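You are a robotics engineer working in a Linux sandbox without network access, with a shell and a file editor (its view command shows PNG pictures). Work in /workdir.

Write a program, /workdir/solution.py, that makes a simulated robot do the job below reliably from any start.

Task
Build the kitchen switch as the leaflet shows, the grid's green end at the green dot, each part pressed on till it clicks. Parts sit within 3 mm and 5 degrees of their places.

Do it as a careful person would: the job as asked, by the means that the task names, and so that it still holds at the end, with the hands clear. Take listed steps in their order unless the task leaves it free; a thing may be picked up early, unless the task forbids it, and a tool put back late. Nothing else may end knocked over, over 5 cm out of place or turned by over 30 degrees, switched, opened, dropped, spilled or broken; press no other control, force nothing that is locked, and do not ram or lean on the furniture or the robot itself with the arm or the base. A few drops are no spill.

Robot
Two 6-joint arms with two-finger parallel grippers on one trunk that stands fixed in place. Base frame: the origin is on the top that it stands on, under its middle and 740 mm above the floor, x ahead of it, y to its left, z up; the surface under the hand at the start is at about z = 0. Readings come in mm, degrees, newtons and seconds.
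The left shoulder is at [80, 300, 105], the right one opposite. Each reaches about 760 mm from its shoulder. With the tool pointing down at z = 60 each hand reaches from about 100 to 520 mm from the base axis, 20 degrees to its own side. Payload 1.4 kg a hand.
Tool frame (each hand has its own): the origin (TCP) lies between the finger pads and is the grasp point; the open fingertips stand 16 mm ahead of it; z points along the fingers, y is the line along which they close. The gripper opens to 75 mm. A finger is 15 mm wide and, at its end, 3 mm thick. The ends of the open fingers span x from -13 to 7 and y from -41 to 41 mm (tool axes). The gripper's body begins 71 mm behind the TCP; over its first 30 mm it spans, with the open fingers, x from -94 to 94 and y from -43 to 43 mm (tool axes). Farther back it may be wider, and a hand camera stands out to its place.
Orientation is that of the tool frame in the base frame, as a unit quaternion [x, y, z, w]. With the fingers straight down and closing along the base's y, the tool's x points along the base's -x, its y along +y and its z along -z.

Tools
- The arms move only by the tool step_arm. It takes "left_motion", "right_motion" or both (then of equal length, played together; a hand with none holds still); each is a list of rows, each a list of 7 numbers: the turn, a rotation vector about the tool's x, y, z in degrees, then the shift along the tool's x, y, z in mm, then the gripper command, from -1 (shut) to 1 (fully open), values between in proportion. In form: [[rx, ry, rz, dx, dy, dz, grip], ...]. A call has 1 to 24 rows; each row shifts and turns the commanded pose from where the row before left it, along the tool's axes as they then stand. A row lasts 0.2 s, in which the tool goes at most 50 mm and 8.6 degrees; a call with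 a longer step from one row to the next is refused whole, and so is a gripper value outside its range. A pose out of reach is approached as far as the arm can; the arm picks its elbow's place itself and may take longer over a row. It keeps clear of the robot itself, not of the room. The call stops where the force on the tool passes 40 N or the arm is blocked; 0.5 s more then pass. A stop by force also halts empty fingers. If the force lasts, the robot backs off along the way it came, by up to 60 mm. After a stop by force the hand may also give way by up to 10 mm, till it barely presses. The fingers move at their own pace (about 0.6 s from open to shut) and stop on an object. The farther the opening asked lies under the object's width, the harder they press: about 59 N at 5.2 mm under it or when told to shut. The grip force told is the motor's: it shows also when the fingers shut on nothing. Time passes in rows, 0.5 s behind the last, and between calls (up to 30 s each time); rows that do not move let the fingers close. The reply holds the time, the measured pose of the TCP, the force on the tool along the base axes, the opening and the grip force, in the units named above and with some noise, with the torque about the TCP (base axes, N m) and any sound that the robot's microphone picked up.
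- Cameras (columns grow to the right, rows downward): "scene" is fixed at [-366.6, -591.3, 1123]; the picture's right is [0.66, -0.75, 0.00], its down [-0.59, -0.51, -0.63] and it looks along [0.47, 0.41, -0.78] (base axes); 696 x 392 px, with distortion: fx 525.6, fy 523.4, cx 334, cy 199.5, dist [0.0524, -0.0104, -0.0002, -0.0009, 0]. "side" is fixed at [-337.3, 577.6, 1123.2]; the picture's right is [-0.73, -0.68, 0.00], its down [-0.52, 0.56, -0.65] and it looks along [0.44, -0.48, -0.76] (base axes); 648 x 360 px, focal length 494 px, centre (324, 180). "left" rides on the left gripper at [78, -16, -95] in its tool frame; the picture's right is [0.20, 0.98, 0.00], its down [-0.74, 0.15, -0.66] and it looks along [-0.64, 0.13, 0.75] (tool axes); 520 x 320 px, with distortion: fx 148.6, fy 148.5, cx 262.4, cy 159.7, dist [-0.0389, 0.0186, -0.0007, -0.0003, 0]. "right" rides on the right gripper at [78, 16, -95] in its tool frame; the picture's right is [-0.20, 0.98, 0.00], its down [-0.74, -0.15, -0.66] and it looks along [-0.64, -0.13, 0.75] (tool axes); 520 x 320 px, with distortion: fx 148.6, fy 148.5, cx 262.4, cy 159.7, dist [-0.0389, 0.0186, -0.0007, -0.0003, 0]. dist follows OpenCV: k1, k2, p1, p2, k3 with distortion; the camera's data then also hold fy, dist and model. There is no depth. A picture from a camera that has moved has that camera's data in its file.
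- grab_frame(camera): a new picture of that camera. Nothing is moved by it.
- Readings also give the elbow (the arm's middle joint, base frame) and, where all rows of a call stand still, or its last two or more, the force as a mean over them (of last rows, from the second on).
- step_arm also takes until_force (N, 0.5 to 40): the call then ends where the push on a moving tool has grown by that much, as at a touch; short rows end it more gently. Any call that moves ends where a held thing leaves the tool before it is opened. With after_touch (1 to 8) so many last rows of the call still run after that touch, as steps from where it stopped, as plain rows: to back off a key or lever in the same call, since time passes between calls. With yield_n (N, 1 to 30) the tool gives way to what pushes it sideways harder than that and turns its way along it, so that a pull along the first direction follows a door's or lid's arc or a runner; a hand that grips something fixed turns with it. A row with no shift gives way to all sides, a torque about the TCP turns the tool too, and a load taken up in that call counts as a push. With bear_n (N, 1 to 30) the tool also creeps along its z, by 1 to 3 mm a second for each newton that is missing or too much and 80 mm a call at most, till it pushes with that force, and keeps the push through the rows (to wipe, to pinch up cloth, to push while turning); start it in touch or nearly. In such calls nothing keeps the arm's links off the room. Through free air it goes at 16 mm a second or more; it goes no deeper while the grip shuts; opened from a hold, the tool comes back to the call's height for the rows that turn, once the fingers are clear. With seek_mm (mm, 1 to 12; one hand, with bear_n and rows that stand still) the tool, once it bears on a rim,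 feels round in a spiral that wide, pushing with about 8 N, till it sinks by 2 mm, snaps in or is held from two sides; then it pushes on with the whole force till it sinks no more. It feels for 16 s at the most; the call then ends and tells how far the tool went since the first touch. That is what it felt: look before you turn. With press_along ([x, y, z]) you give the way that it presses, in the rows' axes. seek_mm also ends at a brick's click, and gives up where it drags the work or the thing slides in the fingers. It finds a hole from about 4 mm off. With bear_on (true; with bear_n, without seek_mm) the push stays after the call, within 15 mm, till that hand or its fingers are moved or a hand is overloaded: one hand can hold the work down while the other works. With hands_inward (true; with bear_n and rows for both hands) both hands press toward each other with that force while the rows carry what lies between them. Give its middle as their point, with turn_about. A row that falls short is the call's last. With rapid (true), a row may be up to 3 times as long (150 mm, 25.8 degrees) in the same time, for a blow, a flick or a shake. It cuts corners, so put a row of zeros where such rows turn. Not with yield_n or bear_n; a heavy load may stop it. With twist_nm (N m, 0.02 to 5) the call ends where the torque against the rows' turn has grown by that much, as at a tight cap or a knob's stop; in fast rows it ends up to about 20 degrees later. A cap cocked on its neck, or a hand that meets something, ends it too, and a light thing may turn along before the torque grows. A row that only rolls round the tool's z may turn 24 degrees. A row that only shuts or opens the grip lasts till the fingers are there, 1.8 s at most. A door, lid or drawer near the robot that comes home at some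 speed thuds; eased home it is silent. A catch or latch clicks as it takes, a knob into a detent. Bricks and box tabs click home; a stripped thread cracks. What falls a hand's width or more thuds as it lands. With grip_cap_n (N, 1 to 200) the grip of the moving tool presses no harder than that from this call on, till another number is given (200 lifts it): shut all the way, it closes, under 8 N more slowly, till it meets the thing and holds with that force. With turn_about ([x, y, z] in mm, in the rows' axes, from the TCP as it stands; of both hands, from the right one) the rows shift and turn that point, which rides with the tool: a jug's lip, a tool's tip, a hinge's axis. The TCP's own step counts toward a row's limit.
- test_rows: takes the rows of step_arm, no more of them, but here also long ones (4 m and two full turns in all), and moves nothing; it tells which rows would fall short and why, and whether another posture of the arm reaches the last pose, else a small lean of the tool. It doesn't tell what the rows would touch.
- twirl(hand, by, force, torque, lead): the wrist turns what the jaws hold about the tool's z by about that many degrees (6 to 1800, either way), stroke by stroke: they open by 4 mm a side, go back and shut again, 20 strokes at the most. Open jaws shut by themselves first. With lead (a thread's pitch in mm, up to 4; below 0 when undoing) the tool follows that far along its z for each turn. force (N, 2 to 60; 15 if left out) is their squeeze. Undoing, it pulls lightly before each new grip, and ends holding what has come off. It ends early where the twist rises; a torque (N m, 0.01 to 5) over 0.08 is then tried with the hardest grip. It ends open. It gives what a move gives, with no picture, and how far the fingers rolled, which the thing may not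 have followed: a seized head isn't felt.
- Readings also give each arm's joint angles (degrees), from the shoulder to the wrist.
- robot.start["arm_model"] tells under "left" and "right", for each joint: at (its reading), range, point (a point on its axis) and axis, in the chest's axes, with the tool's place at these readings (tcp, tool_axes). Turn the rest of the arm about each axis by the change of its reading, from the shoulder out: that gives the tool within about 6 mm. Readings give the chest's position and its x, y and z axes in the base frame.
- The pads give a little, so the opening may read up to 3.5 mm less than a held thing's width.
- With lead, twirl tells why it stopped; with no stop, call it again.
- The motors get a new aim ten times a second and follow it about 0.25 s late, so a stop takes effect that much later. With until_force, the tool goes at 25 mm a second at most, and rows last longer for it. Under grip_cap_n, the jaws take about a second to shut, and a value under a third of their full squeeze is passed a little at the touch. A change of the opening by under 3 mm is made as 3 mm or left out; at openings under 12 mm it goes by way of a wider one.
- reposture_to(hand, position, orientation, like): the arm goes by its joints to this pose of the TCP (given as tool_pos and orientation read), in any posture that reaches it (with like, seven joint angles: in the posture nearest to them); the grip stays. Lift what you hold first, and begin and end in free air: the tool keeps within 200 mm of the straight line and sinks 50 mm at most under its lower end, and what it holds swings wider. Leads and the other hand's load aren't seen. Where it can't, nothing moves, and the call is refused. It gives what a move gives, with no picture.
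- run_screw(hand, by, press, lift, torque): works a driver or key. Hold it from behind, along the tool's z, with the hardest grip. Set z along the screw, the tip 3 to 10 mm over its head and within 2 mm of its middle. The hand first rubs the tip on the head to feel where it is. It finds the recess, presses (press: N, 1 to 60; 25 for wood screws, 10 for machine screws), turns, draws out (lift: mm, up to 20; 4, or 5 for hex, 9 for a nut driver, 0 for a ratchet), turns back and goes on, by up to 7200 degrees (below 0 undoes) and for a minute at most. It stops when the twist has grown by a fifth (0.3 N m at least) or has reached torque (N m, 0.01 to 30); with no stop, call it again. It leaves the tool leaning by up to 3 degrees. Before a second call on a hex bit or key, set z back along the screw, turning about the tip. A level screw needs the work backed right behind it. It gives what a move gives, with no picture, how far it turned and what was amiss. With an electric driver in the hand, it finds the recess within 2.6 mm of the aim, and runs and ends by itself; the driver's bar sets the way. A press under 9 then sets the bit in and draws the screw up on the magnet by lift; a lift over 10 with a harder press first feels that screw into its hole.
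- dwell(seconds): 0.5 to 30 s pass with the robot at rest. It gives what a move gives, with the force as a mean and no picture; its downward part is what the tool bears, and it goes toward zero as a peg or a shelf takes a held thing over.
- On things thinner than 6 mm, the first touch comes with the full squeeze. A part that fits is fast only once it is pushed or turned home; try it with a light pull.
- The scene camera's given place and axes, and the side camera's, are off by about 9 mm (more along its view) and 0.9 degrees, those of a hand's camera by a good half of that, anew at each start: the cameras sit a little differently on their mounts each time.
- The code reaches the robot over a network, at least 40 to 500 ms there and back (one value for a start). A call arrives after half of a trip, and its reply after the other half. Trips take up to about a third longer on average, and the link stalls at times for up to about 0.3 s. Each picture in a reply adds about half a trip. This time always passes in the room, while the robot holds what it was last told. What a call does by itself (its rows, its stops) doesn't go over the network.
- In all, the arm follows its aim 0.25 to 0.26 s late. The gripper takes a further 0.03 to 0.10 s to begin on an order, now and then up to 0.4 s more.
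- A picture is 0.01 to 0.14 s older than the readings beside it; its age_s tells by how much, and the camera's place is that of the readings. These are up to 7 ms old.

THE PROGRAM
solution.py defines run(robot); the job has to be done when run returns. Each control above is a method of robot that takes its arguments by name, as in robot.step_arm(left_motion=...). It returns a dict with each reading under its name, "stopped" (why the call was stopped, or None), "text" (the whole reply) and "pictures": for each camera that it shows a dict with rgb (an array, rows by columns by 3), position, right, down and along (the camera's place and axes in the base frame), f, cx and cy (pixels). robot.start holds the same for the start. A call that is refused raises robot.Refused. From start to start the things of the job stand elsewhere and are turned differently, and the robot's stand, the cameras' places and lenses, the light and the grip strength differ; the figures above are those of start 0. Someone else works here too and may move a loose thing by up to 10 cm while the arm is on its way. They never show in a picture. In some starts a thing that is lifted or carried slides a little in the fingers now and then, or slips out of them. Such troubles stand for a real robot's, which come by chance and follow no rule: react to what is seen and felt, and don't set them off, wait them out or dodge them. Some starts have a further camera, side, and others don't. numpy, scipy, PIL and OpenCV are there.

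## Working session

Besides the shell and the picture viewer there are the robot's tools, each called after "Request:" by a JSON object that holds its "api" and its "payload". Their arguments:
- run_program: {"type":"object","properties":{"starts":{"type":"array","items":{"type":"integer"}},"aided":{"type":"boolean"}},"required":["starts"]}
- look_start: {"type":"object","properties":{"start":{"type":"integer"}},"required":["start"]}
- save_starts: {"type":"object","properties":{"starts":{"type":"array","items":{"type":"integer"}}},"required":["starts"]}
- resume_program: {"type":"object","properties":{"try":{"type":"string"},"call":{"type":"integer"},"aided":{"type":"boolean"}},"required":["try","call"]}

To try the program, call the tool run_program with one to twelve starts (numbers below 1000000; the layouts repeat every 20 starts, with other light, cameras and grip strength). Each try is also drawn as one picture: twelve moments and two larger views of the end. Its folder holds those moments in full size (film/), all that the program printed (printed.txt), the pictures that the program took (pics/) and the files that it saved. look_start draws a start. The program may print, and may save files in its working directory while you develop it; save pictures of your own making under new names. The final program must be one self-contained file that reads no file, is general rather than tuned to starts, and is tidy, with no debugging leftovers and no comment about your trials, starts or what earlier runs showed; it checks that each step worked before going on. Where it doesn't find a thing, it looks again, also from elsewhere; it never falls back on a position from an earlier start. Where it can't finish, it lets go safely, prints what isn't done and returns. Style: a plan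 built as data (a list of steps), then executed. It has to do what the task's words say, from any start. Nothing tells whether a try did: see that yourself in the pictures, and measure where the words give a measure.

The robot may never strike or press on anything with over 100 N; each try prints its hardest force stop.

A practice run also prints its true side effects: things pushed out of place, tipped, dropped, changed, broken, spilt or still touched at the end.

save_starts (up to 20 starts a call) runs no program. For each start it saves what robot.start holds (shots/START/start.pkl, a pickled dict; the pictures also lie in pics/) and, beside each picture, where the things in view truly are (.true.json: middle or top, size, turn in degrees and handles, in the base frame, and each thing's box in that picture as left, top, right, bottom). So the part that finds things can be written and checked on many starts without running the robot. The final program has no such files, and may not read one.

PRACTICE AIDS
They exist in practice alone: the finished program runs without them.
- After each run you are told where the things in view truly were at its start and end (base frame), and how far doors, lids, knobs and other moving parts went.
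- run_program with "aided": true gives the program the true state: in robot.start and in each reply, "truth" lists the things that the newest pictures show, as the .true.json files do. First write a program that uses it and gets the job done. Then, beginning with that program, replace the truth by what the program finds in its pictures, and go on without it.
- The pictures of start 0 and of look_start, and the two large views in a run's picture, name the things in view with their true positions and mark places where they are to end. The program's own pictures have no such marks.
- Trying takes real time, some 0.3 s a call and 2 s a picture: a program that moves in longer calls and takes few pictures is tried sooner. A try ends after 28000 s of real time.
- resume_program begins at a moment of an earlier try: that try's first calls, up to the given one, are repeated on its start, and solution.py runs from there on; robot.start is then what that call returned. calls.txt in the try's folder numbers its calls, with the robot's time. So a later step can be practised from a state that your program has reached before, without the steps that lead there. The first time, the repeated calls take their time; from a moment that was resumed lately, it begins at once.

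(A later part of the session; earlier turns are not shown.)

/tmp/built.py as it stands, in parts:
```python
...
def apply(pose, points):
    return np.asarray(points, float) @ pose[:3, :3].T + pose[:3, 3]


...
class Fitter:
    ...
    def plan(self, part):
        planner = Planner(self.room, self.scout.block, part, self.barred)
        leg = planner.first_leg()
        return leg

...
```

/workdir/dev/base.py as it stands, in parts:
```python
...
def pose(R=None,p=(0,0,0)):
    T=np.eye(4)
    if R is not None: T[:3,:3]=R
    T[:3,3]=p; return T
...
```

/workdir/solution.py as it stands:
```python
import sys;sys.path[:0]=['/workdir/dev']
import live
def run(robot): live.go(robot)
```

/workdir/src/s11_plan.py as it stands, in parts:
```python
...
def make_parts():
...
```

```bash
cd /workdir; cat src/s11_plan.py src/s12_scout.py; cat dev/live.py dev/build.py
```

```text
from s10_parts import *  # DEV


# --------------------------------------------------------------------------------- grasps

PAD = np.array([(x, 0, z) for z in np.arange(15.5, -13, -1.5)
                for x in np.linspace(FINGER_FRONT, np.interp(-z, -FINGER[:, 0], FINGER[:, 1]), int(21 - z) * 2 // 3 + 1)])
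PAD_PRESSURE = np.interp(PAD[:, 2], (-13, 15.5), (0.1, 1))

Grasp = namedtuple("Grasp", "pose width opening cost")


def side_grasps(width, face, angles, lying=None, places=(0,), cost=0.0, least=0.0):
    """Grasps that pinch a part across its y, on a face (half its length, lowest z, highest z).

    An angle leans the hand from above toward the part's x. The fingertips stay inside the
    face's far edge and, where the hand leans much, above the x given as `lying`.
    """
    half, low, high = face
    tips = np.stack(np.meshgrid(np.arange(-half - 4, half + 4, 0.5), [0], np.arange(low - 4, high + 4, 0.5)), axis=-1)
    tips, grasps = np.float32(tips.reshape(-1, 1, 3)), []
    for angle, roll in itertools.product(angles, (0, 180)):
        tool = turn(0, angle, 0) @ turn(0, 0, roll) @ DOWNWARD @ shift(-2.4, 0, -15.5)
        x, _, z = np.moveaxis(tips + np.float32(apply(tool, PAD)), -1, 0)
        barred = (z < low + 2) & (np.abs(x) < half + 2) if angle <= 90 else (z > high - 2) & (np.abs(x) < half + 2)
        if lying is not None and 20 < angle < 160:
            barred |= x < lying
        pressure = ((np.abs(x) < half) & (z > low) & (z < high)) * np.float32(PAD_PRESSURE)
        hold = pressure.sum(1)
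        merit = hold * (1 - 0.06 * np.abs((x * pressure).sum(1)) / (hold + 0.1)) * ~barred.any(1)
        if merit.max() > least:
            pose = shift(*tips[merit.argmax(), 0]) @ tool
            grasps += [Grasp(shift(place, 0, 0) @ pose, width, min(width + spare, FULL_OPENING), cost + 0.004 * abs(place) + tight)
                       for place in places for spare, tight in ((16.5, 0), (10, 0.3))]
    return grasps


class Part(Thing):
    """A part of the switch, how it may be held and where it belongs on the block.

    `entry` is how far above its seat it meets what takes it, `rests` are the tilts in which
    it may be put down on the way, each with a cost.
    """

    def __init__(self, name, shape, seat, entry, grasps, tilts, rests, tips, hand):
        super().__init__(name, shape, None, tilts)
        self.seat, self.entry, self.grasps = seat, entry, grasps
        self.rests, self.tips, self.hand = rests, tips, hand
        self.fitted, self.held_opening = False, None


def make_parts():
    face = (HEAD[0] / 2, 2.3, HEAD_TOP)
    heads = (side_grasps(HEAD[1], face, (0, 15, 25, 35, 42, 50, 58, 66, 76, 87), -6.5)
             + side_grasps(HEAD[1], face, (58, 72, 87), 3, cost=0.6)
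             + side_grasps(28.1, (10.5, -19, -1.5), (95, 115, 135), -5, cost=0.3)
             + side_grasps(28.1, (10.5, -19, -1.5), (95, 115), 3, cost=0.7))
    plate = side_grasps(48.1, (9, 0.3, 8), (0, 20, -20), None, (0, -25, 25))
    shell = side_grasps(58.4, (9, 3, 13.6), (0, 20, -20), None, (0, -25, 25))
    cap = side_grasps(23.7, (7.2, -0.3, 8.2), (0, 15, 25, 33, 40, 48, 56, 66, 77), -3.5)
    barrel = side_grasps(21.1, (5, 1, 14.6), range(0, 181, 15), -5)
    modules = [Part(name, shape, shift((slot - 1.5) * PITCH, 0, BLOCK_TOP + 8), 24, heads,
                    (87, 0), {0: 0.3, 87: 0.2}, (19, HEAD_TOP + rocker), "right")
               for slot, (name, shape, rocker) in enumerate([("dimmer", DIMMER, 0), ("black switch", BLACK_SWITCH, 2.5),
                                                             ("red switch", RED_SWITCH, 2.5), ("fuse module", FUSE_MODULE, 0)])]
    on_head = shift(0, 0, HEAD_TOP)
    return [Part("grid", GRID, shift(0, 0, BLOCK_TOP), 5, plate, (0,), {0: 0.2}, (36, 8), "left"), *modules,
            Part("cover", COVER, shift(0, 0, BLOCK_TOP), 10, shell, (0,), {0: 0.2}, (42, 13.6), "left"),
            Part("fuse carrier", CARRIER, modules[3].seat @ on_head, 15, cap, (77,), {77: 0.2}, (6, 8.2), "right"),
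            Part("knob", KNOB, modules[0].seat @ on_head, 10, barrel, (0, 35, 90), {0: 0.2, 90: 1.5}, (6, 15.6), "right")]


# ---------------------------------------------------------------------- planning regrasps

MOST_TILT = 68.0


def support_heights(points, things):
    """The height of what lies under each of some points."""
    above = np.column_stack([points[:, :2], np.full(len(points), 300.0)])
    heights = np.zeros(len(points))
    for shape, pose in things:
        reach = shape.crossings(apply(inv(pose), above), apply(inv(pose), above * (1, 1, 0))).min(1)
        heights = np.maximum(heights, 300 * (1 - reach))
    return heights


class Planner:
    """Finds the cheapest chain of grasps and rests that takes a part to its seat."""

    def __init__(self, room, block, part, barred=()):
        self.room, self.part, self.barred = room, part, barred
        self.obstacles = room.obstacles(but=[part])
        self.holds = [(arm, grasp) for arm in room.arms for grasp in part.grasps]
        holders = [arm for arm in room.arms if arm.held is part]
        self.holds += [(arm, Grasp(inv(arm.grasp), arm.opening, part.held_opening, 0)) for arm in holders]
        self.gauges = {key: room.gauge(*key, self.obstacles) for key in {(arm, grasp.opening) for arm, grasp in self.holds}}
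        starts = [part.pose @ symmetry for symmetry in part.shape.symmetries]
        seats = [block.pose @ part.seat @ symmetry for symmetry in part.shape.symmetries]
        rests, self.rest_costs = self.rests(block)
        self.poses, self.count = starts + seats + rests, len(starts)
        downward = -np.array([pose[2, :3] for pose in self.poses]) @ np.array([grasp.pose[:3, 2] for _, grasp in self.holds]).T
        tilts = np.degrees(np.arccos(np.clip(downward, -1, 1)))
        self.costs = np.where(tilts < MOST_TILT, 0.5 + 0.3 * (tilts / 45) ** 3, np.inf)
        self.costs[self.count:2 * self.count] += 0.6 * (tilts[self.count:2 * self.count] / 45) ** 2
        self.costs += [0.15 * (arm.name != part.hand) + grasp.cost / 2 for arm, grasp in self.holds]
        self.checked, self.standing = np.isinf(self.costs), {}
        if holders:
            self.costs[:self.count], self.checked[:self.count] = np.inf, True
            self.costs[0, -1] = 0

    def spots(self, block):
        """Level places with room round them, on the block and off it."""
        points = np.stack(np.meshgrid(np.arange(170, 460, 20), np.arange(-500, 501, 20)), axis=-1).reshape(-1, 2)
        circle = [(np.cos(a), np.sin(a)) for a in np.arange(12) * np.pi / 6]
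        reach = self.part.shape.radius
        heights = np.array([support_heights(points + offset, self.obstacles)
                            for offset in [(0, 0), *(k * reach * np.array(c) for k in (0.5, 1) for c in circle)]])
        tall = np.array([support_heights(points + (reach + k) * np.array(c), self.obstacles) for k in (15, 40) for c in circle])
        cramp = (tall > heights[0] + 4).mean(0) + np.linalg.norm(points - self.part.middle[:2], axis=1) / 1500
        spots = []
        for i in np.argsort(cramp):
            spot = np.array([*points[i], heights[0, i]])
            if np.ptp(heights[:, i]) < 0.5 and spot[2] < 12 and all(np.linalg.norm(spot - other) > 70 for other in spots):
                spots.append(spot)
        on_block = [(x, y, BLOCK_TOP) for x, y in [(94, 0), (94, 44), (88, 46), (45, 50), (0, 50)]] if reach < 40 else []
        mirrored = {(a * x, b * y, z) for x, y, z in on_block for a in (-1, 1) for b in (-1, 1)}
        return spots[:12] + [apply(block.pose, spot) for spot in sorted(mirrored)]

    def rests(self, block):
        poses, costs = [], []
        for spot, (tilt, cost) in itertools.product(self.spots(block), self.part.rests.items()):
            pose = resting(self.part.shape, turn(0, -tilt, 0), 0)
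            poses += [shift(*spot) @ yaw @ pose for yaw in yaws(0, 360, 30)]
            costs += [cost + np.linalg.norm(spot[:2] - self.part.middle[:2]) / 3000] * 12
        return poses, np.array(costs)

    def stands(self, row):
        """Whether the part would have level ground under it and room round it at a rest."""
        if row not in self.standing:
            shape, pose = self.part.shape, self.poses[row]
            corners, middle = apply(pose, shape.corners), apply(pose, shape.middle)
            ground = corners[:, 2].min()
            feet = corners[corners[:, 2] < ground + 1.5]
            feet = feet + 4 * (feet - middle) / np.linalg.norm((feet - middle)[:, :2], axis=1, keepdims=True)
            body = np.column_stack([apply(pose, shape.lines[0][::4]) + 7 * UP, np.zeros(len(shape.lines[0][::4]))])
            self.standing[row] = (np.abs(support_heights(feet, self.obstacles) - ground).max() < 0.6
                                  and all(gap_to(body, *thing) > 6 for thing in self.obstacles))
        return self.standing[row]

    def extra_cost(self, row, column):
        """What a grasp costs at a pose for being cramped, or for being hard to watch."""
        arm, grasp = self.holds[column]
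        at_seat = self.count <= row < 2 * self.count
        if row >= 2 * self.count and not self.stands(row):
            self.costs[row] = np.inf
            return np.inf
        tool = shift(0, 0, at_seat * 0.3 * self.part.entry) @ self.poses[row] @ grasp.pose
        joints = arm.joints_for(tool)
        gap, clearance = np.inf, self.gauges[arm, grasp.opening]
        grace = 2.0 * (arm.held is self.part and column == len(self.holds) - 1)
        if joint_room(joints) + grace < 5:
            return np.inf
        for height in (0, 12, 30, 55):
            gap = min(gap, clearance(arm.raised(joints, height)) + 0.5 * (height > 0) + grace)
            if gap < 0.7:
                return np.inf
        gap = min(gap + 4, *(clearance(joints + way * np.eye(6)[j] * 0.8) + 2.5 + grace for j in (0, 3) for way in (-1, 1)))
        sight = angle_between((tool @ MOUNTS[arm.side])[:3, 2], -UP)
        tried = sum(other is arm and max(apart(tool, pose)) < 9 for other, pose in self.barred)
        reach = np.linalg.norm((tool[:3, 3] - shoulder(arm.side))[:2])
        return (0.6 * ramp(gap, 5, 0) + 0.3 * ramp(joint_room(joints), 10, 5) + (0.1 + 0.6 * at_seat) * ramp(sight, 50, 90)
                + 0.4 * ramp(reach, 450, 550) + 0.3 * ramp(reach, 170, 110) + 0.5 * tried)

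    def cheapest(self, costs):
        """The cost and the (row, column) pairs of the best chain of up to four grasps."""
        starts, seats, rests = np.split(costs, [self.count, 2 * self.count])
        holding, trail, best = starts.min(0), [], (np.inf, [])
        for _ in range(4):
            column = np.argmin(holding + seats.min(0))
            if holding[column] + seats[:, column].min() < best[0]:
                total, chain = holding[column] + seats[:, column].min(), [(self.count + seats[:, column].argmin(), column)]
                for lying, before in trail[::-1]:
                    row = np.argmin(lying + rests[:, column])
                    chain += [(2 * self.count + row, column), (2 * self.count + row, np.argmin(before + rests[row]))]
                    column = chain[-1][1]
                best = total, [(starts[:, column].argmin(), column)] + chain[::-1]
            if not len(rests) or best[0] < holding.min() + 1.5:
                break
            trail.append(((holding + rests).min(1) + self.rest_costs, holding))
            holding = (trail[-1][0][:, None] + rests).min(0)
        return best

    def first_leg(self):
        """The arm, the part's pose, the grasp, and the rest to go to (None for its seat)."""
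        best = (np.inf, [])
        for turn_count in itertools.count():
            bound, chain = self.cheapest(self.costs)
            if best[0] <= bound + turn_count / 1500:
                break
            for row, column in sorted(chain):
                if not self.checked[row, column]:
                    extra = self.extra_cost(row, column)
                    self.costs[row, column] += extra
                    self.checked[row, column] = True
                    bound += extra
                    if extra > 0.1:
                        break
            else:
                best = min(best, (bound, chain))
        if not best[1]:
            raise Trouble(f"there is no way to take the {self.part.name}")
        (start, column), (stop, _) = best[1][:2]
        self.best, self.turns = best, turn_count  # DEV
        arm, grasp = self.holds[column]
        return Leg(arm, self.poses[start], grasp, self.poses[stop], stop < 2 * self.count)


Leg = namedtuple("Leg", "arm start grasp stop final")
from s11_plan import *  # DEV
def shot(*a, **k): pass  # DEV


# -------------------------------------------------------------------------- keeping track

RIGID = spread(0.05, 0.05, 0.05, 0.02, 0.02, 0.02)


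class Scout:
    """Keeps track of the block and the parts, which someone may move at any time."""

    def __init__(self, robot, room, parts):
        self.robot, self.room, self.parts = robot, room, parts
        self.survey, self.block = None, None

    def map_room(self):
        """Calibrates both arms and finds all things, from scratch."""
        room = self.room
        room.things, room.unseen = [], True
        for arm in room.arms:
            arm.errors = USUAL_ERRORS.copy()
            arm.resync()
            room.park(arm)
        survey = Survey(self.robot, room)
        survey.find_block()
        for arm in room.arms:
            survey.calibrate(arm)
            survey.find_board(arm)
        survey.find_leaflet()
        room.things += self.parts
        room.unseen, self.block, self.boards = False, survey.block, survey.boards
        for arm, board in survey.boards.items():
            self.recognise([part for part in self.parts if part.hand == arm.name], survey.overviews[arm], board.middle, 220)

    def blockers(self, *but):
        """What may hide a part; set a little lower, so that nothing hides what stands on it."""
        return [(shape, shift(0, 0, -1.5) @ pose) for shape, pose in self.room.obstacles(but)]

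    def arm_for(self, point):
        arm = self.room.arms[int(point[1] < 0)]
        self.room.make_room_for(arm)
        return arm

    def recognise(self, parts, views, middle, reach):
        grid = np.stack(np.meshgrid(*[np.linspace(-reach, reach, 9)] * 2), axis=-1).reshape(-1, 2) + middle[:2]
        heights = support_heights(grid, self.room.obstacles(self.parts))
        supports = [level for level in (0, BOARD_TOP, BLOCK_TOP) if (np.abs(heights - level) < 1).any()]
        evidence = Evidence(views, middle[:2] - reach, middle[:2] + reach, 2)
        recognise(parts, evidence, supports, self.blockers(*parts, *self.boards.values()))
        for part in parts: note("  recognised", part.name, "%.2f" % getattr(part, "merit", -1), None if part.pose is None else (part.middle, round(angle_between(part.pose[:3, 2], UP))))  # DEV

    def overview(self, middle):
        arm = self.arm_for(middle)
        return self.room.tour(arm, self.room.viewpoints(arm, middle * (1, 1, 0) + 15 * UP, (190, 230), 8, 14, 70))

    def refind(self, thing, views):
        """Fits a thing that stands on the table anew; tells whether it was seen."""
        others = [(shape, pose) for shape, pose in self.blockers(thing) if shape is not LEAFLET]
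        fit = Fit(thing.shape, thing.pose, views, STANDING, NEAR, others)
        if fit.score < 0.35:
            evidence = Evidence(views, thing.pose[:2, 3] - 260, thing.pose[:2, 3] + 260, 3)
            attitude = shift(*-thing.pose[:3, 3]) @ thing.pose
            found = evidence.search(thing.shape, [attitude @ yaw for yaw in yaws(-88, 90, 4)], 3)
            fit = max([fit] + [Fit(thing.shape, pose, views, STANDING, WIDE, others) for _, pose in found], key=lambda fit: fit.score)
        note("  refind", thing.name, "%.2f" % fit.score, untwist(inv(thing.pose) @ fit.pose))  # DEV
        if fit.score > 0.15:
            thing.pose = stood(fit.pose)
        return fit.score > 0.15

    def find_block(self):
        if not self.refind(self.block, self.overview(self.block.middle)):
            raise Trouble("the block is no longer where it was")

    def search(self, part):
        """Looks for a lost part where it was seen last, then all over the table."""
        places = [(x, y, 0) for y in (0, 200, -200, 400, -400) for x in (380, 200)]
        near = self.boards[self.room.arms[part.hand == "right"]].middle if part.last_seen is None else part.last_seen
        for middle in [near] + sorted(np.array(places), key=lambda place: np.linalg.norm(place - near)):
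            views = self.overview(middle)
            if np.linalg.norm(self.block.middle - middle) < 200:
                self.refind(self.block, views)
            self.check_round(middle, views)
            if len(views) > 2:
                self.recognise([each for each in self.parts if each.pose is None and not each.fitted], views, middle, 170)
            if part.pose is not None:
                return
        raise Trouble(f"the {part.name} wasn't found")

    def check_round(self, middle, views, but=()):
        """Forgets the places of those parts near a point that the views should show and don't."""
        gone = []
        for part in self.parts:
            if part.pose is None or part in but or np.linalg.norm(part.middle - middle) > 130 + part.shape.radius:
                continue
            others = self.blockers(part)
            showing = [view for view in views if Match(view, part.shape, part.pose, 3, others).share > 0.6]
            if showing:
                sight = Sight(part, part.pose, best_views(showing, part.shape, part.pose, 4, others), others)
                if sight.merit < 0.6 * LEAST_MERIT:
                    note("  gone", part.name, sight.merit)  # DEV
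                    part.lose()
                    gone.append(part)
        return gone

    def inspect(self, part):
        """Finds a part's exact pose from close by, and makes sure of what lies round it."""
        if part.pose is None:
            self.search(part)
        middle, arm = part.middle, self.arm_for(part.middle)
        distances = np.array([105, 135]) + 0.7 * part.shape.radius
        views = self.room.tour(arm, self.room.viewpoints(arm, middle, distances, 4, 30, margin=14))
        if len(views) > 1:
            self.recognise([part], views, middle, part.shape.radius + 30)
        if part.pose is None:
            raise Trouble(f"the {part.name} is no longer where it was")
        shot("inspect", views[:3], [(part.shape, part.pose)])  # DEV
        gone = self.check_round(middle, views, [part])
        if gone:
            self.recognise(gone, views + self.overview(gone[0].last_seen), gone[0].last_seen, 170)

    def block_in(self, view, others=()):
        """The block's pose as one view has it, which takes up what is left of that arm's errors."""
        trust = spread(3, 3, 0.8, 0.3, 0.3, 1.5)
        fit = Fit(self.block.shape, self.block.pose, [view], trust, NEAR, others, slack=RIGID)
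        note("   block %.2f" % fit.score, untwist(inv(self.block.pose) @ fit.pose))  # DEV
        return fit.pose if fit.score > 0.15 else None

    def add_to_block(self, part):
        part.fitted, part.pose = True, None
        solids = self.block.shape.solids + [solid.placed(part.seat) for solid in part.shape.solids]
        self.block.shape = Shape(solids, 2.5)
"""DEV harness: logs, overlays, checkpoints."""
import os; os.environ['OMP_NUM_THREADS']=os.environ['OPENBLAS_NUM_THREADS']='1'
import sys,pickle,time,traceback;sys.path[:0]=['/workdir/src','/workdir/dev']
import s14_job,s13_fit,s12_scout,s6_arm
from s14_job import *
from dbg import draw
cv2.setNumThreads(1)
class Link:
    def __init__(s,robot): s.robot=robot; s.start=robot.start; s.Refused=robot.Refused; s.n=0; s.truth={}
    def __getstate__(s): return dict(n=s.n,truth=s.truth)
    def __setstate__(s,d): s.__dict__.update(d)
    def __getattr__(s,name):
        if name.startswith('__'): raise AttributeError(name)
        def call(**k):
            s.n+=1; r=getattr(s.robot,name)(**k); s.truth.update({t['name']:t for t in r.get('truth',[])}); return r
        return call
LINK=[None]
def shot(tag,views,items):
    os.makedirs('shots',exist_ok=True); n=LINK[0].n
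    for i,v in enumerate(views):
        try: cv2.imwrite(f'shots/{n:04d}_{tag}{i}.jpg',draw(v,items,size=400,pad=30,text=f'{n} {tag}',gamma=.75,cropn=1))
        except Exception as e: pass
    if tag in SAVE: pickle.dump(([dict(jpg=cv2.imencode('.png',v.image)[1],focal=v.focal,centre=v.centre,pose=v.pose,tool=v.tool,seat=v.seat,opening=v.opening,wood=v.wood) for v in views],[p for _,p in items]),open(f'shots/{n:04d}_{tag}.pkl','wb'))
SAVE=("grasp","confirm","peck")
for m in (s12_scout,s13_fit): m.shot=shot
_note=s6_arm.note
def note(*a): _note('%4d'%LINK[0].n,*a)
for m in list(sys.modules.values()):
    if getattr(m,'note',None) is _note: m.note=note
def go(robot,resume=None,upto=99):
    first=0
    if resume:
        job,link,first=pickle.load(open(resume,'rb')); link.robot=robot; link.start=robot.start; link.Refused=robot.Refused
        fresh={p.name:p for p in make_parts()}
        for n,p in job.parts.items(): p.__dict__.update({k:v for k,v in fresh[n].__dict__.items() if k not in('pose','fitted','last_seen')})
    else: link=Link(robot); job=Job(link)
    LINK[0]=link
    try:
        for i,step in list(enumerate(PLAN))[first:upto]:
            if i: pickle.dump((job,link,i),open(f'state_{i}_{link.n}.pkl','wb'))
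            if not job.attempt(step): print('FAILED',step); break
        job.clear_hands()
    except Exception: traceback.print_exc(limit=-3,file=sys.stdout)
    pickle.dump(s6_arm.LAND,open('land.pkl','wb')); print('cpu %.0f calls %d'%(time.process_time(),link.n))
import glob,re,sys
out=[]
for f in sorted(glob.glob('/workdir/src/s*.py'),key=lambda f:int(re.search(r'/s(\d+)_',f).group(1))):
    out+=[l for l in open(f).read().splitlines() if not l.rstrip().endswith('# DEV')]
s=re.sub(r'\n{4,}','\n\n\n','\n'.join(out))+'\n'
compile(s,'solution.py','exec'); open(sys.argv[1] if len(sys.argv)>1 else '/workdir/solution.py','w').write(s); print(len(s.splitlines()),'lines')
```

```bash
cd /workdir; cat dev/n; for s in 1 3 7 8 10; do echo "== $s"; grep -E "STEP|TROUBLE|plan|CONFIRM|>>" runs/014_start$s/notes.txt | grep -v "heard: snap" | cut -c1-170 | head -70; done 2>&1 | head -230
```

```text
#!/bin/bash
# n run start [from] [to] [exclude-regex]
cut -c1-170 /workdir/runs/$1_start$2/notes.txt | grep -Ev ">> taken|stops so far|${5:-zzzz}" | awk -v a=${3:-0} -v b=${4:-99999} '$1>=a && $1<=b' | sed -E 's/ +/ /g; s/\[ /[/g; s/ \]/]/g; s/array//g'
== 1
   0 STEP survey None
 111 STEP fit grid
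 121   plan 1.22 l+1(z9 o64) l+0(z40 o64)
 131   plan 0.50 l+8(z51 o64) l+0(z40 o64)
 168   CONFIRM grid 0.70 [ 0.11  0.01 -0.14  0.3   0.12 -0.  ] block [-0.52 -0.29  0.05  0.18  0.05  0.04] clicks 1
 168 STEP fit dimmer
 178   plan 3.37 r+0(z10 o46) r+0(z9 o46) r-45(z9 o46) r+42(z29 o46)
 197   plan 2.86 r-14(z59 o46) r+0(z9 o46) r-45(z9 o46) r+42(z29 o46)
 212   plan 2.00 r-49(z9 o46) r+35(z29 o46)
 234 TROUBLE the dimmer wasn't caught well
 234 STEP fit dimmer
 244   plan 2.47 r-36(z10 o46) r+50(z29 o46)
 253   plan 1.68 r-41(z55 o46) r+50(z29 o46)
 409 TROUBLE the dimmer doesn't go in
 409 STEP fit dimmer
 409   plan 1.55 r+53(z55 o46) r+48(z29 o46)
 528   CONFIRM dimmer 0.44 [ 0.1  -0.13 -0.15 -0.04  2.    0.39] block [ 0.92 -2.44 -0.05  0.07 -0.01  0.35] clicks 2
 528 STEP fit black switch
 538   plan 2.44 r-36(z10 o46) r+50(z29 o46)
 549   plan 1.69 r-37(z51 o46) r+50(z29 o46)
 584   CONFIRM black switch 0.45 [-0.03  0.6  -0.17  0.11 -0.61  0.28] block [-0.21  0.11  0.06  0.11  0.01 -0.02] clicks 3
 584 STEP fit red switch
 593   plan 3.12 r-28(z10 o46) r+57(z45 o46) r+0(z45 o46) r+0(z29 o46)
 605   plan 2.53 r-33(z55 o46) r+58(z45 o46) r+0(z45 o46) r+0(z29 o46)
 621   plan 1.00 r+0(z46 o46) r+0(z29 o46)
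 639   plan 0.50 r-9(z89 o46) r+1(z29 o46)
 671   CONFIRM red switch 0.48 [-0.22  0.67  0.62 -1.35  0.16  0.01] block [ 0.39  0.46  0.    0.1  -0.03  0.11] clicks 4
 671 STEP fit fuse module
 681   plan 3.45 r+0(z10 o46) r+0(z45 o46) r-51(z45 o46) r+35(z29 o46)
 690   plan 2.95 r+9(z53 o46) r-1(z45 o46) r-51(z45 o46) r+35(z29 o46)
 709 TROUBLE the fuse module is no longer where it was
 709 STEP fit fuse module
 771 TROUBLE the fuse module is no longer where it was
 771 STEP fit fuse module
 969 TROUBLE the fuse module wasn't found
 969 STEP fit fuse module
1170 TROUBLE the fuse module wasn't found
1170 STEP fit fuse module
1370 TROUBLE the fuse module wasn't found
1370 STEP fit fuse module
1431 TROUBLE the fuse module is no longer where it was
1431 STEP fit fuse module
1628 TROUBLE the fuse module wasn't found
1628 STEP fit fuse module
1689 TROUBLE the fuse module is no longer where it was
== 3
   0 STEP survey None
 109 STEP fit grid
 119   plan 1.17 l-3(z10 o64) l+0(z40 o64)
 133   plan 0.50 l-11(z53 o64) l+0(z40 o64)
 161   CONFIRM grid 0.45 [-0.16  0.16  0.48  1.15  0.2   0.17] block [0.08 0.17 0.4  0.04 0.16 0.24] clicks 1
 161 STEP fit dimmer
 173   plan 3.68 r+8(z10 o44) r+7(z0 o44) r-44(z0 o46) r+42(z29 o46)
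 183   plan 2.88 r+2(z49 o44) r+7(z0 o44) r-44(z0 o46) r+42(z29 o46)
 199   plan 2.14 r-44(z1 o46) r+42(z29 o46)
 214 TROUBLE the dimmer wasn't caught well
 214 STEP fit dimmer
 222   plan 2.61 r+43(z1 o46) r-42(z29 o46)
 247 TROUBLE the fingers didn't get round the dimmer
 247 STEP fit dimmer
 257   plan 2.65 r-44(z0 o46) r+42(z29 o46)
 267 TROUBLE the dimmer wasn't caught well
 267 STEP fit dimmer
 276   plan 3.18 r+28(z1 o46) r-57(z9 o46) r+0(z9 o46) r+0(z29 o46)
 287   plan 2.50 r+28(z44 o46) r-56(z0 o46) r+0(z0 o46) r+0(z29 o46)
 304   plan 1.00 r-1(z1 o46) r+0(z29 o46)
 314   plan 0.50 r+8(z47 o46) r+1(z29 o46)
 346   CONFIRM dimmer 0.29 [ 0.14  0.36  0.21 -0.4   2.78  0.04] block [-0.22 -0.16 -0.15  0.12  0.05 -0.23] clicks 1
 346 STEP fit black switch
 356   plan 3.43 r+0(z9 o46) r+0(z45 o46) r-51(z45 o46) r+34(z29 o46)
 366   plan 2.87 r-11(z49 o46) r+1(z45 o46) r-51(z45 o46) r+34(z29 o46)
 384   plan 2.63 l-57(z44 o46) l+34(z29 o46)
 395 TROUBLE the black switch wasn't caught well
 395 STEP fit black switch
 405   plan 2.08 r-52(z45 o46) r+34(z29 o46)
 421 TROUBLE the black switch wasn't caught well
 421 STEP fit black switch
 433   plan 2.17 r-62(z45 o46) r+24(z29 o46)
 446 TROUBLE the black switch wasn't caught well
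 446 STEP fit black switch
 457   plan 2.58 r-52(z45 o46) r+34(z29 o46)
 471 TROUBLE the black switch wasn't caught well
 471 STEP fit black switch
 482   plan 2.62 r-62(z46 o46) r+24(z29 o46)
 498 TROUBLE the black switch wasn't caught well
 498 STEP fit black switch
 509   plan 2.63 r+44(z45 o46) r-42(z29 o46)
 524   plan 1.77 r+47(z81 o46) r-40(z29 o46)
 558   CONFIRM black switch 0.31 [-0.39  0.14 -1.22  0.72  0.91  0.35] block [-0.05 -0.15 -0.34  0.02  0.04 -0.08] clicks 2
 558 STEP fit red switch
 567 TROUBLE the red switch is no longer where it was
 567 STEP fit red switch
 595   plan 2.98 r+37(z10 o46) r-50(z9 o46) r+0(z9 o46) r+0(z29 o46)
 611   plan 2.28 r+30(z45 o46) r-48(z9 o46) r+0(z9 o46) r+0(z29 o46)
 644   plan 1.00 r+0(z10 o46) r+0(z29 o46)
 654   plan 0.50 r-13(z52 o46) r+2(z29 o46)
 689   CONFIRM red switch 0.28 [-0.54  0.33  0.43 -1.19  2.56  0.44] block [ 0.19 -0.    0.09  0.07  0.21  0.03] clicks 3
 689 STEP fit fuse module
 698   plan 3.10 r-29(z9 o46) r+57(z9 o46) r+0(z9 o46) r+0(z29 o46)
 709   plan 2.46 r-39(z55 o46) r+57(z9 o46) r+0(z9 o46) r+0(z29 o46)
 726   plan 1.00 r+0(z9 o46) r+0(z29 o46)
 737 TROUBLE the fuse module wasn't caught well
 737 STEP fit fuse module
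 747   plan 1.06 r+0(z10 o46) r+0(z29 o46)
 756   plan 0.50 r+15(z52 o46) r+0(z29 o46)
 789   CONFIRM fuse module 0.36 [-0.15  0.57  0.69 -0.39  0.67 -0.2 ] block [-0.51 -0.37 -0.03  0.    0.17  0.05] clicks 4
 789 STEP fit cover
 799   plan 1.09 l+0(z10 o74) l+0(z45 o74)
 823   plan 0.50 l-24(z50 o74) l+1(z45 o74)
 865   CONFIRM cover 0.59 [-0.02  0.08 -0.25 -0.04  0.04 -0.04] block [0.28 1.06 0.12 0.03 0.05 0.15] clicks 2
 865 STEP fit fuse carrier
 875   plan 4.39 r+2(z10 o40) r+0(z9 o40) r+28(z9 o40) r-48(z51 o40)
 886   plan 3.86 r-10(z51 o40) r+2(z9 o40) r+28(z9 o40) r-48(z51 o40)
 902   plan 3.19 r+32(z9 o40) r-48(z51 o40)
 919 TROUBLE the fingers didn't get round the fuse carrier
 919 STEP fit fuse carrier
== 7
   0 STEP survey None
  41 TROUBLE the left arm's views of the block don't agree
  41 STEP survey None
 150 STEP fit grid
 159   plan 2.61 l-1(z10 o64) l+0(z0 o64) l+0(z0 o64) l+0(z40 o64)
 169   plan 2.02 l-10(z47 o64) l+0(z0 o64) l+0(z0 o64) l+0(z40 o64)
 185   plan 1.26 l+0(z0 o64) l+0(z40 o64)
 198   plan 0.58 l-7(z41 o64) l+0(z40 o64)
 228   CONFIRM grid 0.55 [-0.32  0.22 -0.27 -0.17  0.16  0.1 ] block [ 0.8  -0.41 -0.26 -0.04  0.01 -0.07] clicks 1
 228 STEP fit dimmer
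 238   plan 3.23 r+28(z10 o46) r-57(z9 o46) r+0(z9 o46) r+0(z29 o46)
 247   plan 2.48 r+25(z49 o46) r-55(z9 o46) r+0(z9 o46) r+0(z29 o46)
 264   plan 1.00 r+0(z9 o46) r+0(z29 o46)
 274   plan 0.50 r-8(z52 o46) r+0(z29 o46)
 303   CONFIRM dimmer 0.45 [ 0.32 -0.67 -0.01 -0.16  1.39  0.53] block [-0.94  0.19 -0.32 -0.06  0.11  0.07] clicks 2
 303 STEP fit black switch
 312   plan 3.79 r-7(z10 o44) r-7(z9 o44) r-44(z9 o46) r+42(z29 o46)
 322   plan 3.07 r-21(z58 o44) r-8(z0 o44) r-44(z0 o46) r+42(z29 o46)
 339   plan 2.28 r-44(z0 o46) r+42(z29 o46)
 349 TROUBLE the black switch wasn't caught well
 349 STEP fit black switch
 359   plan 2.79 r-45(z1 o46) r+42(z29 o46)
 371 TROUBLE the black switch wasn't caught well
 371 STEP fit black switch
 380   plan 2.89 r+45(z0 o46) r-42(z29 o46)
 407 TROUBLE the fingers didn't get round the black switch
 407 STEP fit black switch
 417   plan 3.18 r+29(z0 o46) r-57(z9 o46) r+0(z9 o46) r+0(z29 o46)
 427   plan 2.62 r+27(z44 o46) r-58(z9 o46) r+0(z9 o46) r+0(z29 o46)
 444   plan 1.00 r+0(z10 o46) r+0(z29 o46)
 453   plan 0.50 r-12(z54 o46) r+0(z29 o46)
 484   CONFIRM black switch 0.41 [-0.76  0.21 -1.34 -0.26  1.77  0.32] block [ 0.66 -0.04 -0.01 -0.15  0.01  0.01] clicks 3
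 484 STEP fit red switch
 493   plan 2.48 r-49(z1 o46) r+42(z29 o46)
 504 TROUBLE the red switch wasn't caught well
 504 STEP fit red switch
 513   plan 2.94 r-49(z1 o46) r+42(z29 o46)
 523 TROUBLE the red switch wasn't caught well
 523 STEP fit red switch
 533   plan 3.21 r-35(z1 o46) r+57(z9 o46) r+0(z9 o46) r+0(z29 o46)
 543    >> stopped in row 7 (right hand): the held thing left the tool; the commanded pose is now the measured one
 545   plan 2.40 r-40(z49 o46) r+56(z0 o46) r+0(z0 o46) r+0(z29 o46)
 550    >> the right forearm leant on something, up to 13 N
 551    >> the right forearm leant on something, up to 13 N
 563   plan 2.48 r-36(z1 o46) r+49(z29 o46)
 575   plan 1.67 r-45(z48 o46) r+50(z29 o46)
 612   CONFIRM red switch 0.46 [-0.23 -0.12 -0.31  0.04  0.48  0.78] block [ 0.08 -0.06 -0.2  -0.1   0.03 -0.12] clicks 4
 612 STEP fit fuse module
 622   plan 2.14 r-44(z9 o46) r+42(z29 o46)
 632 TROUBLE the fuse module wasn't caught well
 632 STEP fit fuse module
 643   plan 2.65 r-44(z9 o46) r+42(z29 o46)
 653 TROUBLE the fuse module wasn't caught well
 653 STEP fit fuse module
 662   plan 3.08 r-28(z9 o46) r+57(z9 o46) r+0(z9 o46) r+0(z29 o46)
 672   plan 2.44 r-39(z57 o46) r+57(z9 o46) r+0(z9 o46) r+0(z29 o46)
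 689   plan 1.00 r+0(z10 o46) r+0(z29 o46)
 699   plan 0.50 r-11(z53 o46) r+0(z29 o46)
 727   CONFIRM fuse module 0.49 [ 0.15 -0.29  1.23  0.22  0.31 -0.04] block [-0.11  0.28 -0.04  0.01  0.05  0.08] clicks 5
 727 STEP fit cover
 737   plan 1.21 l+0(z10 o74) l+0(z45 o74)
 759 TROUBLE the fingers didn't get round the cover
 759 STEP fit cover
 769   plan 1.39 l-20(z10 o74) l-19(z45 o74)
 785 TROUBLE the fingers didn't get round the cover
 785 STEP fit cover
 795   plan 1.49 l-20(z10 o74) l-19(z45 o74)
 811 TROUBLE the fingers didn't get round the cover
 811 STEP fit cover
 820   plan 1.49 l-20(z10 o74) l-19(z45 o74)
== 8
   0 STEP survey None
 110 STEP fit grid
 119   plan 1.21 l+0(z9 o64) l+0(z40 o64)
 128   plan 0.50 l-6(z49 o64) l+0(z40 o64)
 156   CONFIRM grid 0.39 [ 0.3   0.26 -0.51 -0.12  0.11  0.12] block [-0.63 -0.06 -0.17 -0.11 -0.04  0.01] clicks 1
 156 STEP fit dimmer
 167   plan 3.44 r+20(z10 o46) r-66(z45 o46) r+0(z45 o46) r+0(z29 o46)
 176   plan 2.90 r+15(z50 o46) r-65(z45 o46) r+0(z45 o46) r+0(z29 o46)
 193   plan 1.00 r+0(z46 o46) r+0(z29 o46)
 204   plan 0.50 r-7(z88 o46) r+0(z29 o46)
 240   CONFIRM dimmer 0.51 [ 0.29  0.14  0.59 -0.64  0.82  0.46] block [ 0.28  0.17  0.01  0.07 -0.05 -0.07] clicks 1
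 240 STEP fit black switch
 249   plan 2.98 r+37(z10 o46) r-49(z9 o46) r+0(z9 o46) r+0(z29 o46)
 273   plan 2.32 r+31(z48 o46) r-50(z9 o46) r+0(z9 o46) r+0(z29 o46)
 289   plan 1.00 r+0(z10 o46) r+0(z29 o46)
 299   plan 0.50 r+12(z53 o46) r+0(z29 o46)
 330   CONFIRM black switch 0.43 [ 0.07 -0.22 -0.86  0.07 -0.15  0.41] block [ 0.2  -0.1  -0.55  0.16  0.11  0.22] clicks 2
 330 STEP fit red switch
 340   plan 3.39 r+0(z10 o46) r+0(z9 o46) r-45(z9 o46) r+42(z29 o46)
 351   plan 2.90 r-7(z51 o46) r+0(z9 o46) r-44(z9 o46) r+42(z29 o46)
 367   plan 2.15 r-44(z11 o46) r+42(z29 o46)
 379 TROUBLE the red switch wasn't caught well
 379 STEP fit red switch
 407   plan 2.40 r+51(z10 o46) r-34(z29 o46)
 427 TROUBLE the fingers didn't get round the red switch
 427 STEP fit red switch
 438   plan 2.66 r-45(z10 o46) r+42(z29 o46)
 447 TROUBLE the red switch wasn't caught well
 447 STEP fit red switch
 456   plan 2.88 r-36(z11 o46) r+50(z29 o46)
 467   plan 1.61 r-39(z54 o46) r+49(z29 o46)
 599   CONFIRM red switch 0.40 [0.38 0.26 1.04 0.87 1.41 0.44] block [-0.06 -0.54  0.01  0.08 -0.09 -0.32] clicks 3
 599 STEP fit fuse module
 610   plan 3.04 r+36(z10 o46) r-50(z9 o46) r+0(z9 o46) r+0(z29 o46)
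 619   plan 2.32 r+33(z52 o46) r-49(z9 o46) r+0(z9 o46) r+0(z29 o46)
 635   plan 1.00 r+0(z10 o46) r+0(z29 o46)
 646   plan 0.50 r-7(z53 o46) r+1(z29 o46)
 675   CONFIRM fuse module 0.57 [-0.11  0.11 -0.32  0.31  0.86 -0.83] block [-0.35 -0.38 -0.23  0.02 -0.05  0.06] clicks 4
 675 STEP fit cover
 685   plan 1.00 l+0(z10 o74) l+0(z45 o74)
 696   plan 0.50 l-13(z38 o74) l-1(z45 o74)
```

```bash
cd /workdir; for s in 1 3 7 8 10; do grep -B7 -E "wasn't caught" runs/014_start$s/notes.txt | grep -E "miss|opening|plan" | cut -c1-120 | sed "s/^/$s /"; done | head -90; echo; for s in 1 3 7 8 10 13; do grep -E "opening" runs/014_start$s/notes.txt | awk '{printf "%.1f ", $3-$4}'; echo; done
```

```text
1  226    miss [ 3.58 -0.2  -1.29]
1  231    miss [ 2.73  0.65 -0.45]
1  232    opening 36.8 29.7
3  205    miss [ 0.75 -0.1   1.84]
3  211    miss [ 0.7   0.15 -0.46]
3  212    opening 37.0 29.7
3  257   plan 2.65 r-44(z0 o46) r+42(z29 o46)
3  264    miss [ 0.35 -0.1   0.11]
3  265    opening 36.6 29.7
3  384   plan 2.63 l-57(z44 o46) l+34(z29 o46)
3  392    miss [-0.97 -0.75  0.79]
3  393    opening 0.0 29.7
3  405   plan 2.08 r-52(z45 o46) r+34(z29 o46)
3  418    miss [ 1.08 -0.32  0.21]
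3  419    opening 36.6 29.7
3  433   plan 2.17 r-62(z45 o46) r+24(z29 o46)
3  443    miss [ 1.84 -2.31 -0.18]
3  444    opening 36.6 29.7
3  457   plan 2.58 r-52(z45 o46) r+34(z29 o46)
3  468    miss [-0.31  1.2  -0.05]
3  469    opening 37.0 29.7
3  482   plan 2.62 r-62(z46 o46) r+24(z29 o46)
3  495    miss [1.18 1.3  0.57]
3  496    opening 37.0 29.7
3  726   plan 1.00 r+0(z9 o46) r+0(z29 o46)
3  734    miss [-0.83  0.05  0.16]
3  735    opening 37.0 29.7
7  339   plan 2.28 r-44(z0 o46) r+42(z29 o46)
7  346    miss [ 0.75  1.17 -0.21]
7  347    opening 36.8 29.7
7  359   plan 2.79 r-45(z1 o46) r+42(z29 o46)
7  368    miss [0.87 0.03 0.4 ]
7  369    opening 36.4 29.7
7  493   plan 2.48 r-49(z1 o46) r+42(z29 o46)
7  501    miss [ 0.81  0.16 -0.45]
7  502    opening 36.4 29.7
7  513   plan 2.94 r-49(z1 o46) r+42(z29 o46)
7  520    miss [0.92 0.77 0.19]
7  521    opening 36.4 29.7
7  622   plan 2.14 r-44(z9 o46) r+42(z29 o46)
7  629    miss [ 0.51  0.34 -0.2 ]
7  630    opening 36.4 29.7
7  643   plan 2.65 r-44(z9 o46) r+42(z29 o46)
7  650    miss [-0.2   0.26 -0.05]
7  651    opening 36.4 29.7
8  367   plan 2.15 r-44(z11 o46) r+42(z29 o46)
8  376    miss [ 0.95  0.68 -0.77]
8  377    opening 36.5 29.7
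8  438   plan 2.66 r-45(z10 o46) r+42(z29 o46)
8  444    miss [ 1.72 -0.5   0.4 ]
8  445    opening 36.3 29.7
10  336    miss [-2.45  1.97 -1.82]
10  341    miss [-0.87  0.29 -1.27]
10  342    opening 36.8 29.7
10  434   plan 1.00 r+0(z10 o46) r+0(z29 o46)
10  442    miss [-1.2  -0.96 -1.44]
10  443    opening 33.6 29.7

-1.1 -1.0 7.1 -0.4 -0.7 -0.4 -0.4 -0.7 
-1.2 -0.7 7.3 6.9 -0.7 -0.3 -0.7 -29.7 6.9 6.9 7.3 7.3 -0.7 -1.0 -0.7 -0.3 7.3 -0.3 -1.3 -0.9 -0.9 -0.9 -0.9 -1.6 
-0.9 -0.9 -0.5 -0.5 -0.9 7.1 6.7 -0.5 -0.9 6.7 6.7 -0.5 -0.5 6.7 6.7 -0.5 -0.5 -1.2 -0.5 -1.9 
-1.0 -0.9 -0.4 0.2 -0.7 -0.7 6.8 6.6 -0.2 -0.7 -0.4 -1.2 -0.8 -0.8 -1.3 
-1.1 -1.1 -0.5 -0.7 -0.3 7.1 -0.5 -0.3 3.9 -0.5 -0.3 -0.5 -1.3 -1.3 -1.0 -1.0 -1.4 
-0.8 -1.0 
```

```bash
cd /workdir; python3 - <<'E'
import re,glob
rows=[]
for f in sorted(glob.glob('runs/01[234]_start*/notes.txt')):
    part=plan=miss=None
    for l in open(f):
        if 'STEP fit' in l: part=l.split('fit',1)[1].strip()
        if ' plan ' in l: plan=l.split()[3:7]
        if ' miss ' in l: miss=[float(x) for x in re.findall(r'-?\d+\.?\d*(?:e-?\d+)?',l.split('miss')[1])]
        if ' opening ' in l and part in('dimmer','black switch','red switch','fuse module'):
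            o,w=map(float,l.split()[-2:]); a=int(re.match(r'[lr]([+-]\d+)',plan[0]).group(1)); b=int(re.match(r'[lr]([+-]\d+)',plan[2]).group(1))
            rows.append((b,a,miss[2],miss[0],o,f[5:17],part))
for r in sorted(rows): print(*r)
E
```

```text
-66 20 -0.06 1.4 28.8 014_start8/n dimmer
-57 28 -1.82 -0.69 29.4 014_start10/ fuse module
-57 28 -1.35 -1.45 29.7 012_start4/n dimmer
-57 28 -1.28 -0.06 29.4 014_start10/ black switch
-57 28 0.33 0.15 29.0 014_start3/n dimmer
-57 28 0.37 0.73 29.2 014_start7/n dimmer
-57 29 -1.15 -0.28 29.2 014_start7/n black switch
-50 36 -1.27 -0.86 29.4 014_start10/ red switch
-50 36 0.16 1.43 29.0 014_start8/n fuse module
-50 37 0.01 1.35 28.7 014_start3/n red switch
-49 37 0.73 3.67 29.9 014_start8/n black switch
-42 44 -0.71 2.13 29.0 014_start3/n black switch
-25 60 0.14 -0.1 29.0 014_start10/ dimmer
-14 -15 -1.27 2.01 29.2 014_start10/ red switch
-14 -14 -0.84 1.34 29.2 014_start10/ black switch
-7 -7 -0.46 1.46 27.2 014_start7/n black switch
0 -26 -1.15 0.56 29.2 014_start10/ dimmer
0 -1 0.69 0.74 29.4 014_start3/n dimmer
0 0 -1.44 -1.2 33.6 014_start10/ red switch
0 0 -1.27 -0.87 36.8 014_start10/ black switch
0 0 -0.77 2.88 28.7 014_start1/n dimmer
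0 0 -0.64 -1.84 29.1 012_start4/n dimmer
0 0 -0.48 0.55 29.2 014_start10/ fuse module
0 0 -0.17 1.71 29.0 012_start1/n dimmer
0 0 -0.07 0.02 29.2 014_start7/n dimmer
0 0 0.07 0.82 29.0 014_start8/n red switch
0 0 0.16 -0.83 37.0 014_start3/n fuse module
0 0 0.24 -0.06 29.0 014_start3/n black switch
0 0 0.28 2.11 29.0 014_start1/n fuse module
0 0 0.34 0.29 29.2 014_start7/n fuse module
0 0 0.66 -1.22 29.0 014_start3/n red switch
0 0 0.8 0.01 29.3 014_start8/n dimmer
0 0 0.87 0.76 29.0 014_start8/n black switch
0 0 0.91 -1.33 28.8 014_start7/n black switch
0 0 0.98 -0.44 29.4 014_start3/n fuse module
0 0 1.46 -0.75 29.3 014_start8/n fuse module
0 0 1.89 -0.04 29.3 014_start1/n red switch
7 8 -0.62 -0.01 27.4 014_start3/n dimmer
24 -62 -0.18 1.84 36.6 014_start3/n black switch
24 -62 0.57 1.18 37.0 014_start3/n black switch
34 -57 0.79 -0.97 0.0 014_start3/n black switch
34 -52 -0.05 -0.31 37.0 014_start3/n black switch
34 -52 0.21 1.08 36.6 014_start3/n black switch
35 -49 -0.45 2.73 36.8 014_start1/n dimmer
42 -49 -0.45 0.81 36.4 014_start7/n red switch
42 -49 0.19 0.92 36.4 014_start7/n red switch
42 -45 0.4 0.87 36.4 014_start7/n black switch
42 -45 0.4 1.72 36.3 014_start8/n red switch
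42 -44 -0.77 0.95 36.5 014_start8/n red switch
42 -44 -0.46 0.7 37.0 014_start3/n dimmer
42 -44 -0.21 0.75 36.8 014_start7/n black switch
42 -44 -0.2 0.51 36.4 014_start7/n fuse module
42 -44 -0.05 -0.2 36.4 014_start7/n fuse module
42 -44 0.11 0.35 36.6 014_start3/n dimmer
42 -44 0.12 2.71 29.3 012_start1/n dimmer
49 -36 -0.62 0.43 29.2 014_start7/n red switch
50 -36 -1.39 2.23 29.3 014_start1/n dimmer
50 -36 -1.27 0.44 29.5 014_start8/n red switch
50 -36 0.25 2.23 29.0 014_start1/n black switch
57 -35 -0.46 -0.52 29.2 014_start7/n red switch
57 -29 -0.73 -0.66 29.4 014_start3/n fuse module
57 -28 -0.65 1.25 29.2 014_start7/n fuse module
57 -28 0.12 0.82 29.3 014_start1/n red switch
```

```bash
cd /workdir; cat > dev/g1.py <<'E'
import sys;sys.path[:0]=['/workdir/src','/workdir/dev']
from s11_plan import *
parts={p.name:p for p in make_parts()}
name=sys.argv[1]; p=parts[name]
gs=[g for g in p.grasps if g.opening==max(h.opening for h in p.grasps if np.allclose(h.pose,g.pose))]
S=4;W=200;cols=6;rows=(len(gs)+cols-1)//cols
im=np.full((rows*W,cols*W,3),255,np.uint8)
for i,g in enumerate(gs):
    o=np.array([(i%cols)*W+W/2,(i//cols)*W+W*.6])
    px=lambda P:(o+np.c_[P[:,0],-P[:,2]]*S*.9).astype(np.int32)
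    for s in p.shape.solids: cv2.polylines(im,[cv2.convexHull(px(s.corners))],True,(0,0,0),1)
    out=np.array([(FINGER_FRONT,0,-8),(FINGER_FRONT,0,15.5),(-1,0,15.5),(-11.4,0,6.8),(-26,0,-8)])
    cv2.polylines(im,[px(apply(g.pose,out))],False,(0,0,255),1)
    cv2.putText(im,'%d c%.1f w%.0f'%(np.degrees(np.arctan2(-g.pose[0,2],-g.pose[2,2])),g.cost,g.width),(int(o[0]-95),int(o[1]+75)),0,.45,(200,0,0))
cv2.imwrite('v/a.png',im)
E
python3 dev/g1.py "red switch"
```

```text
(no output)
```

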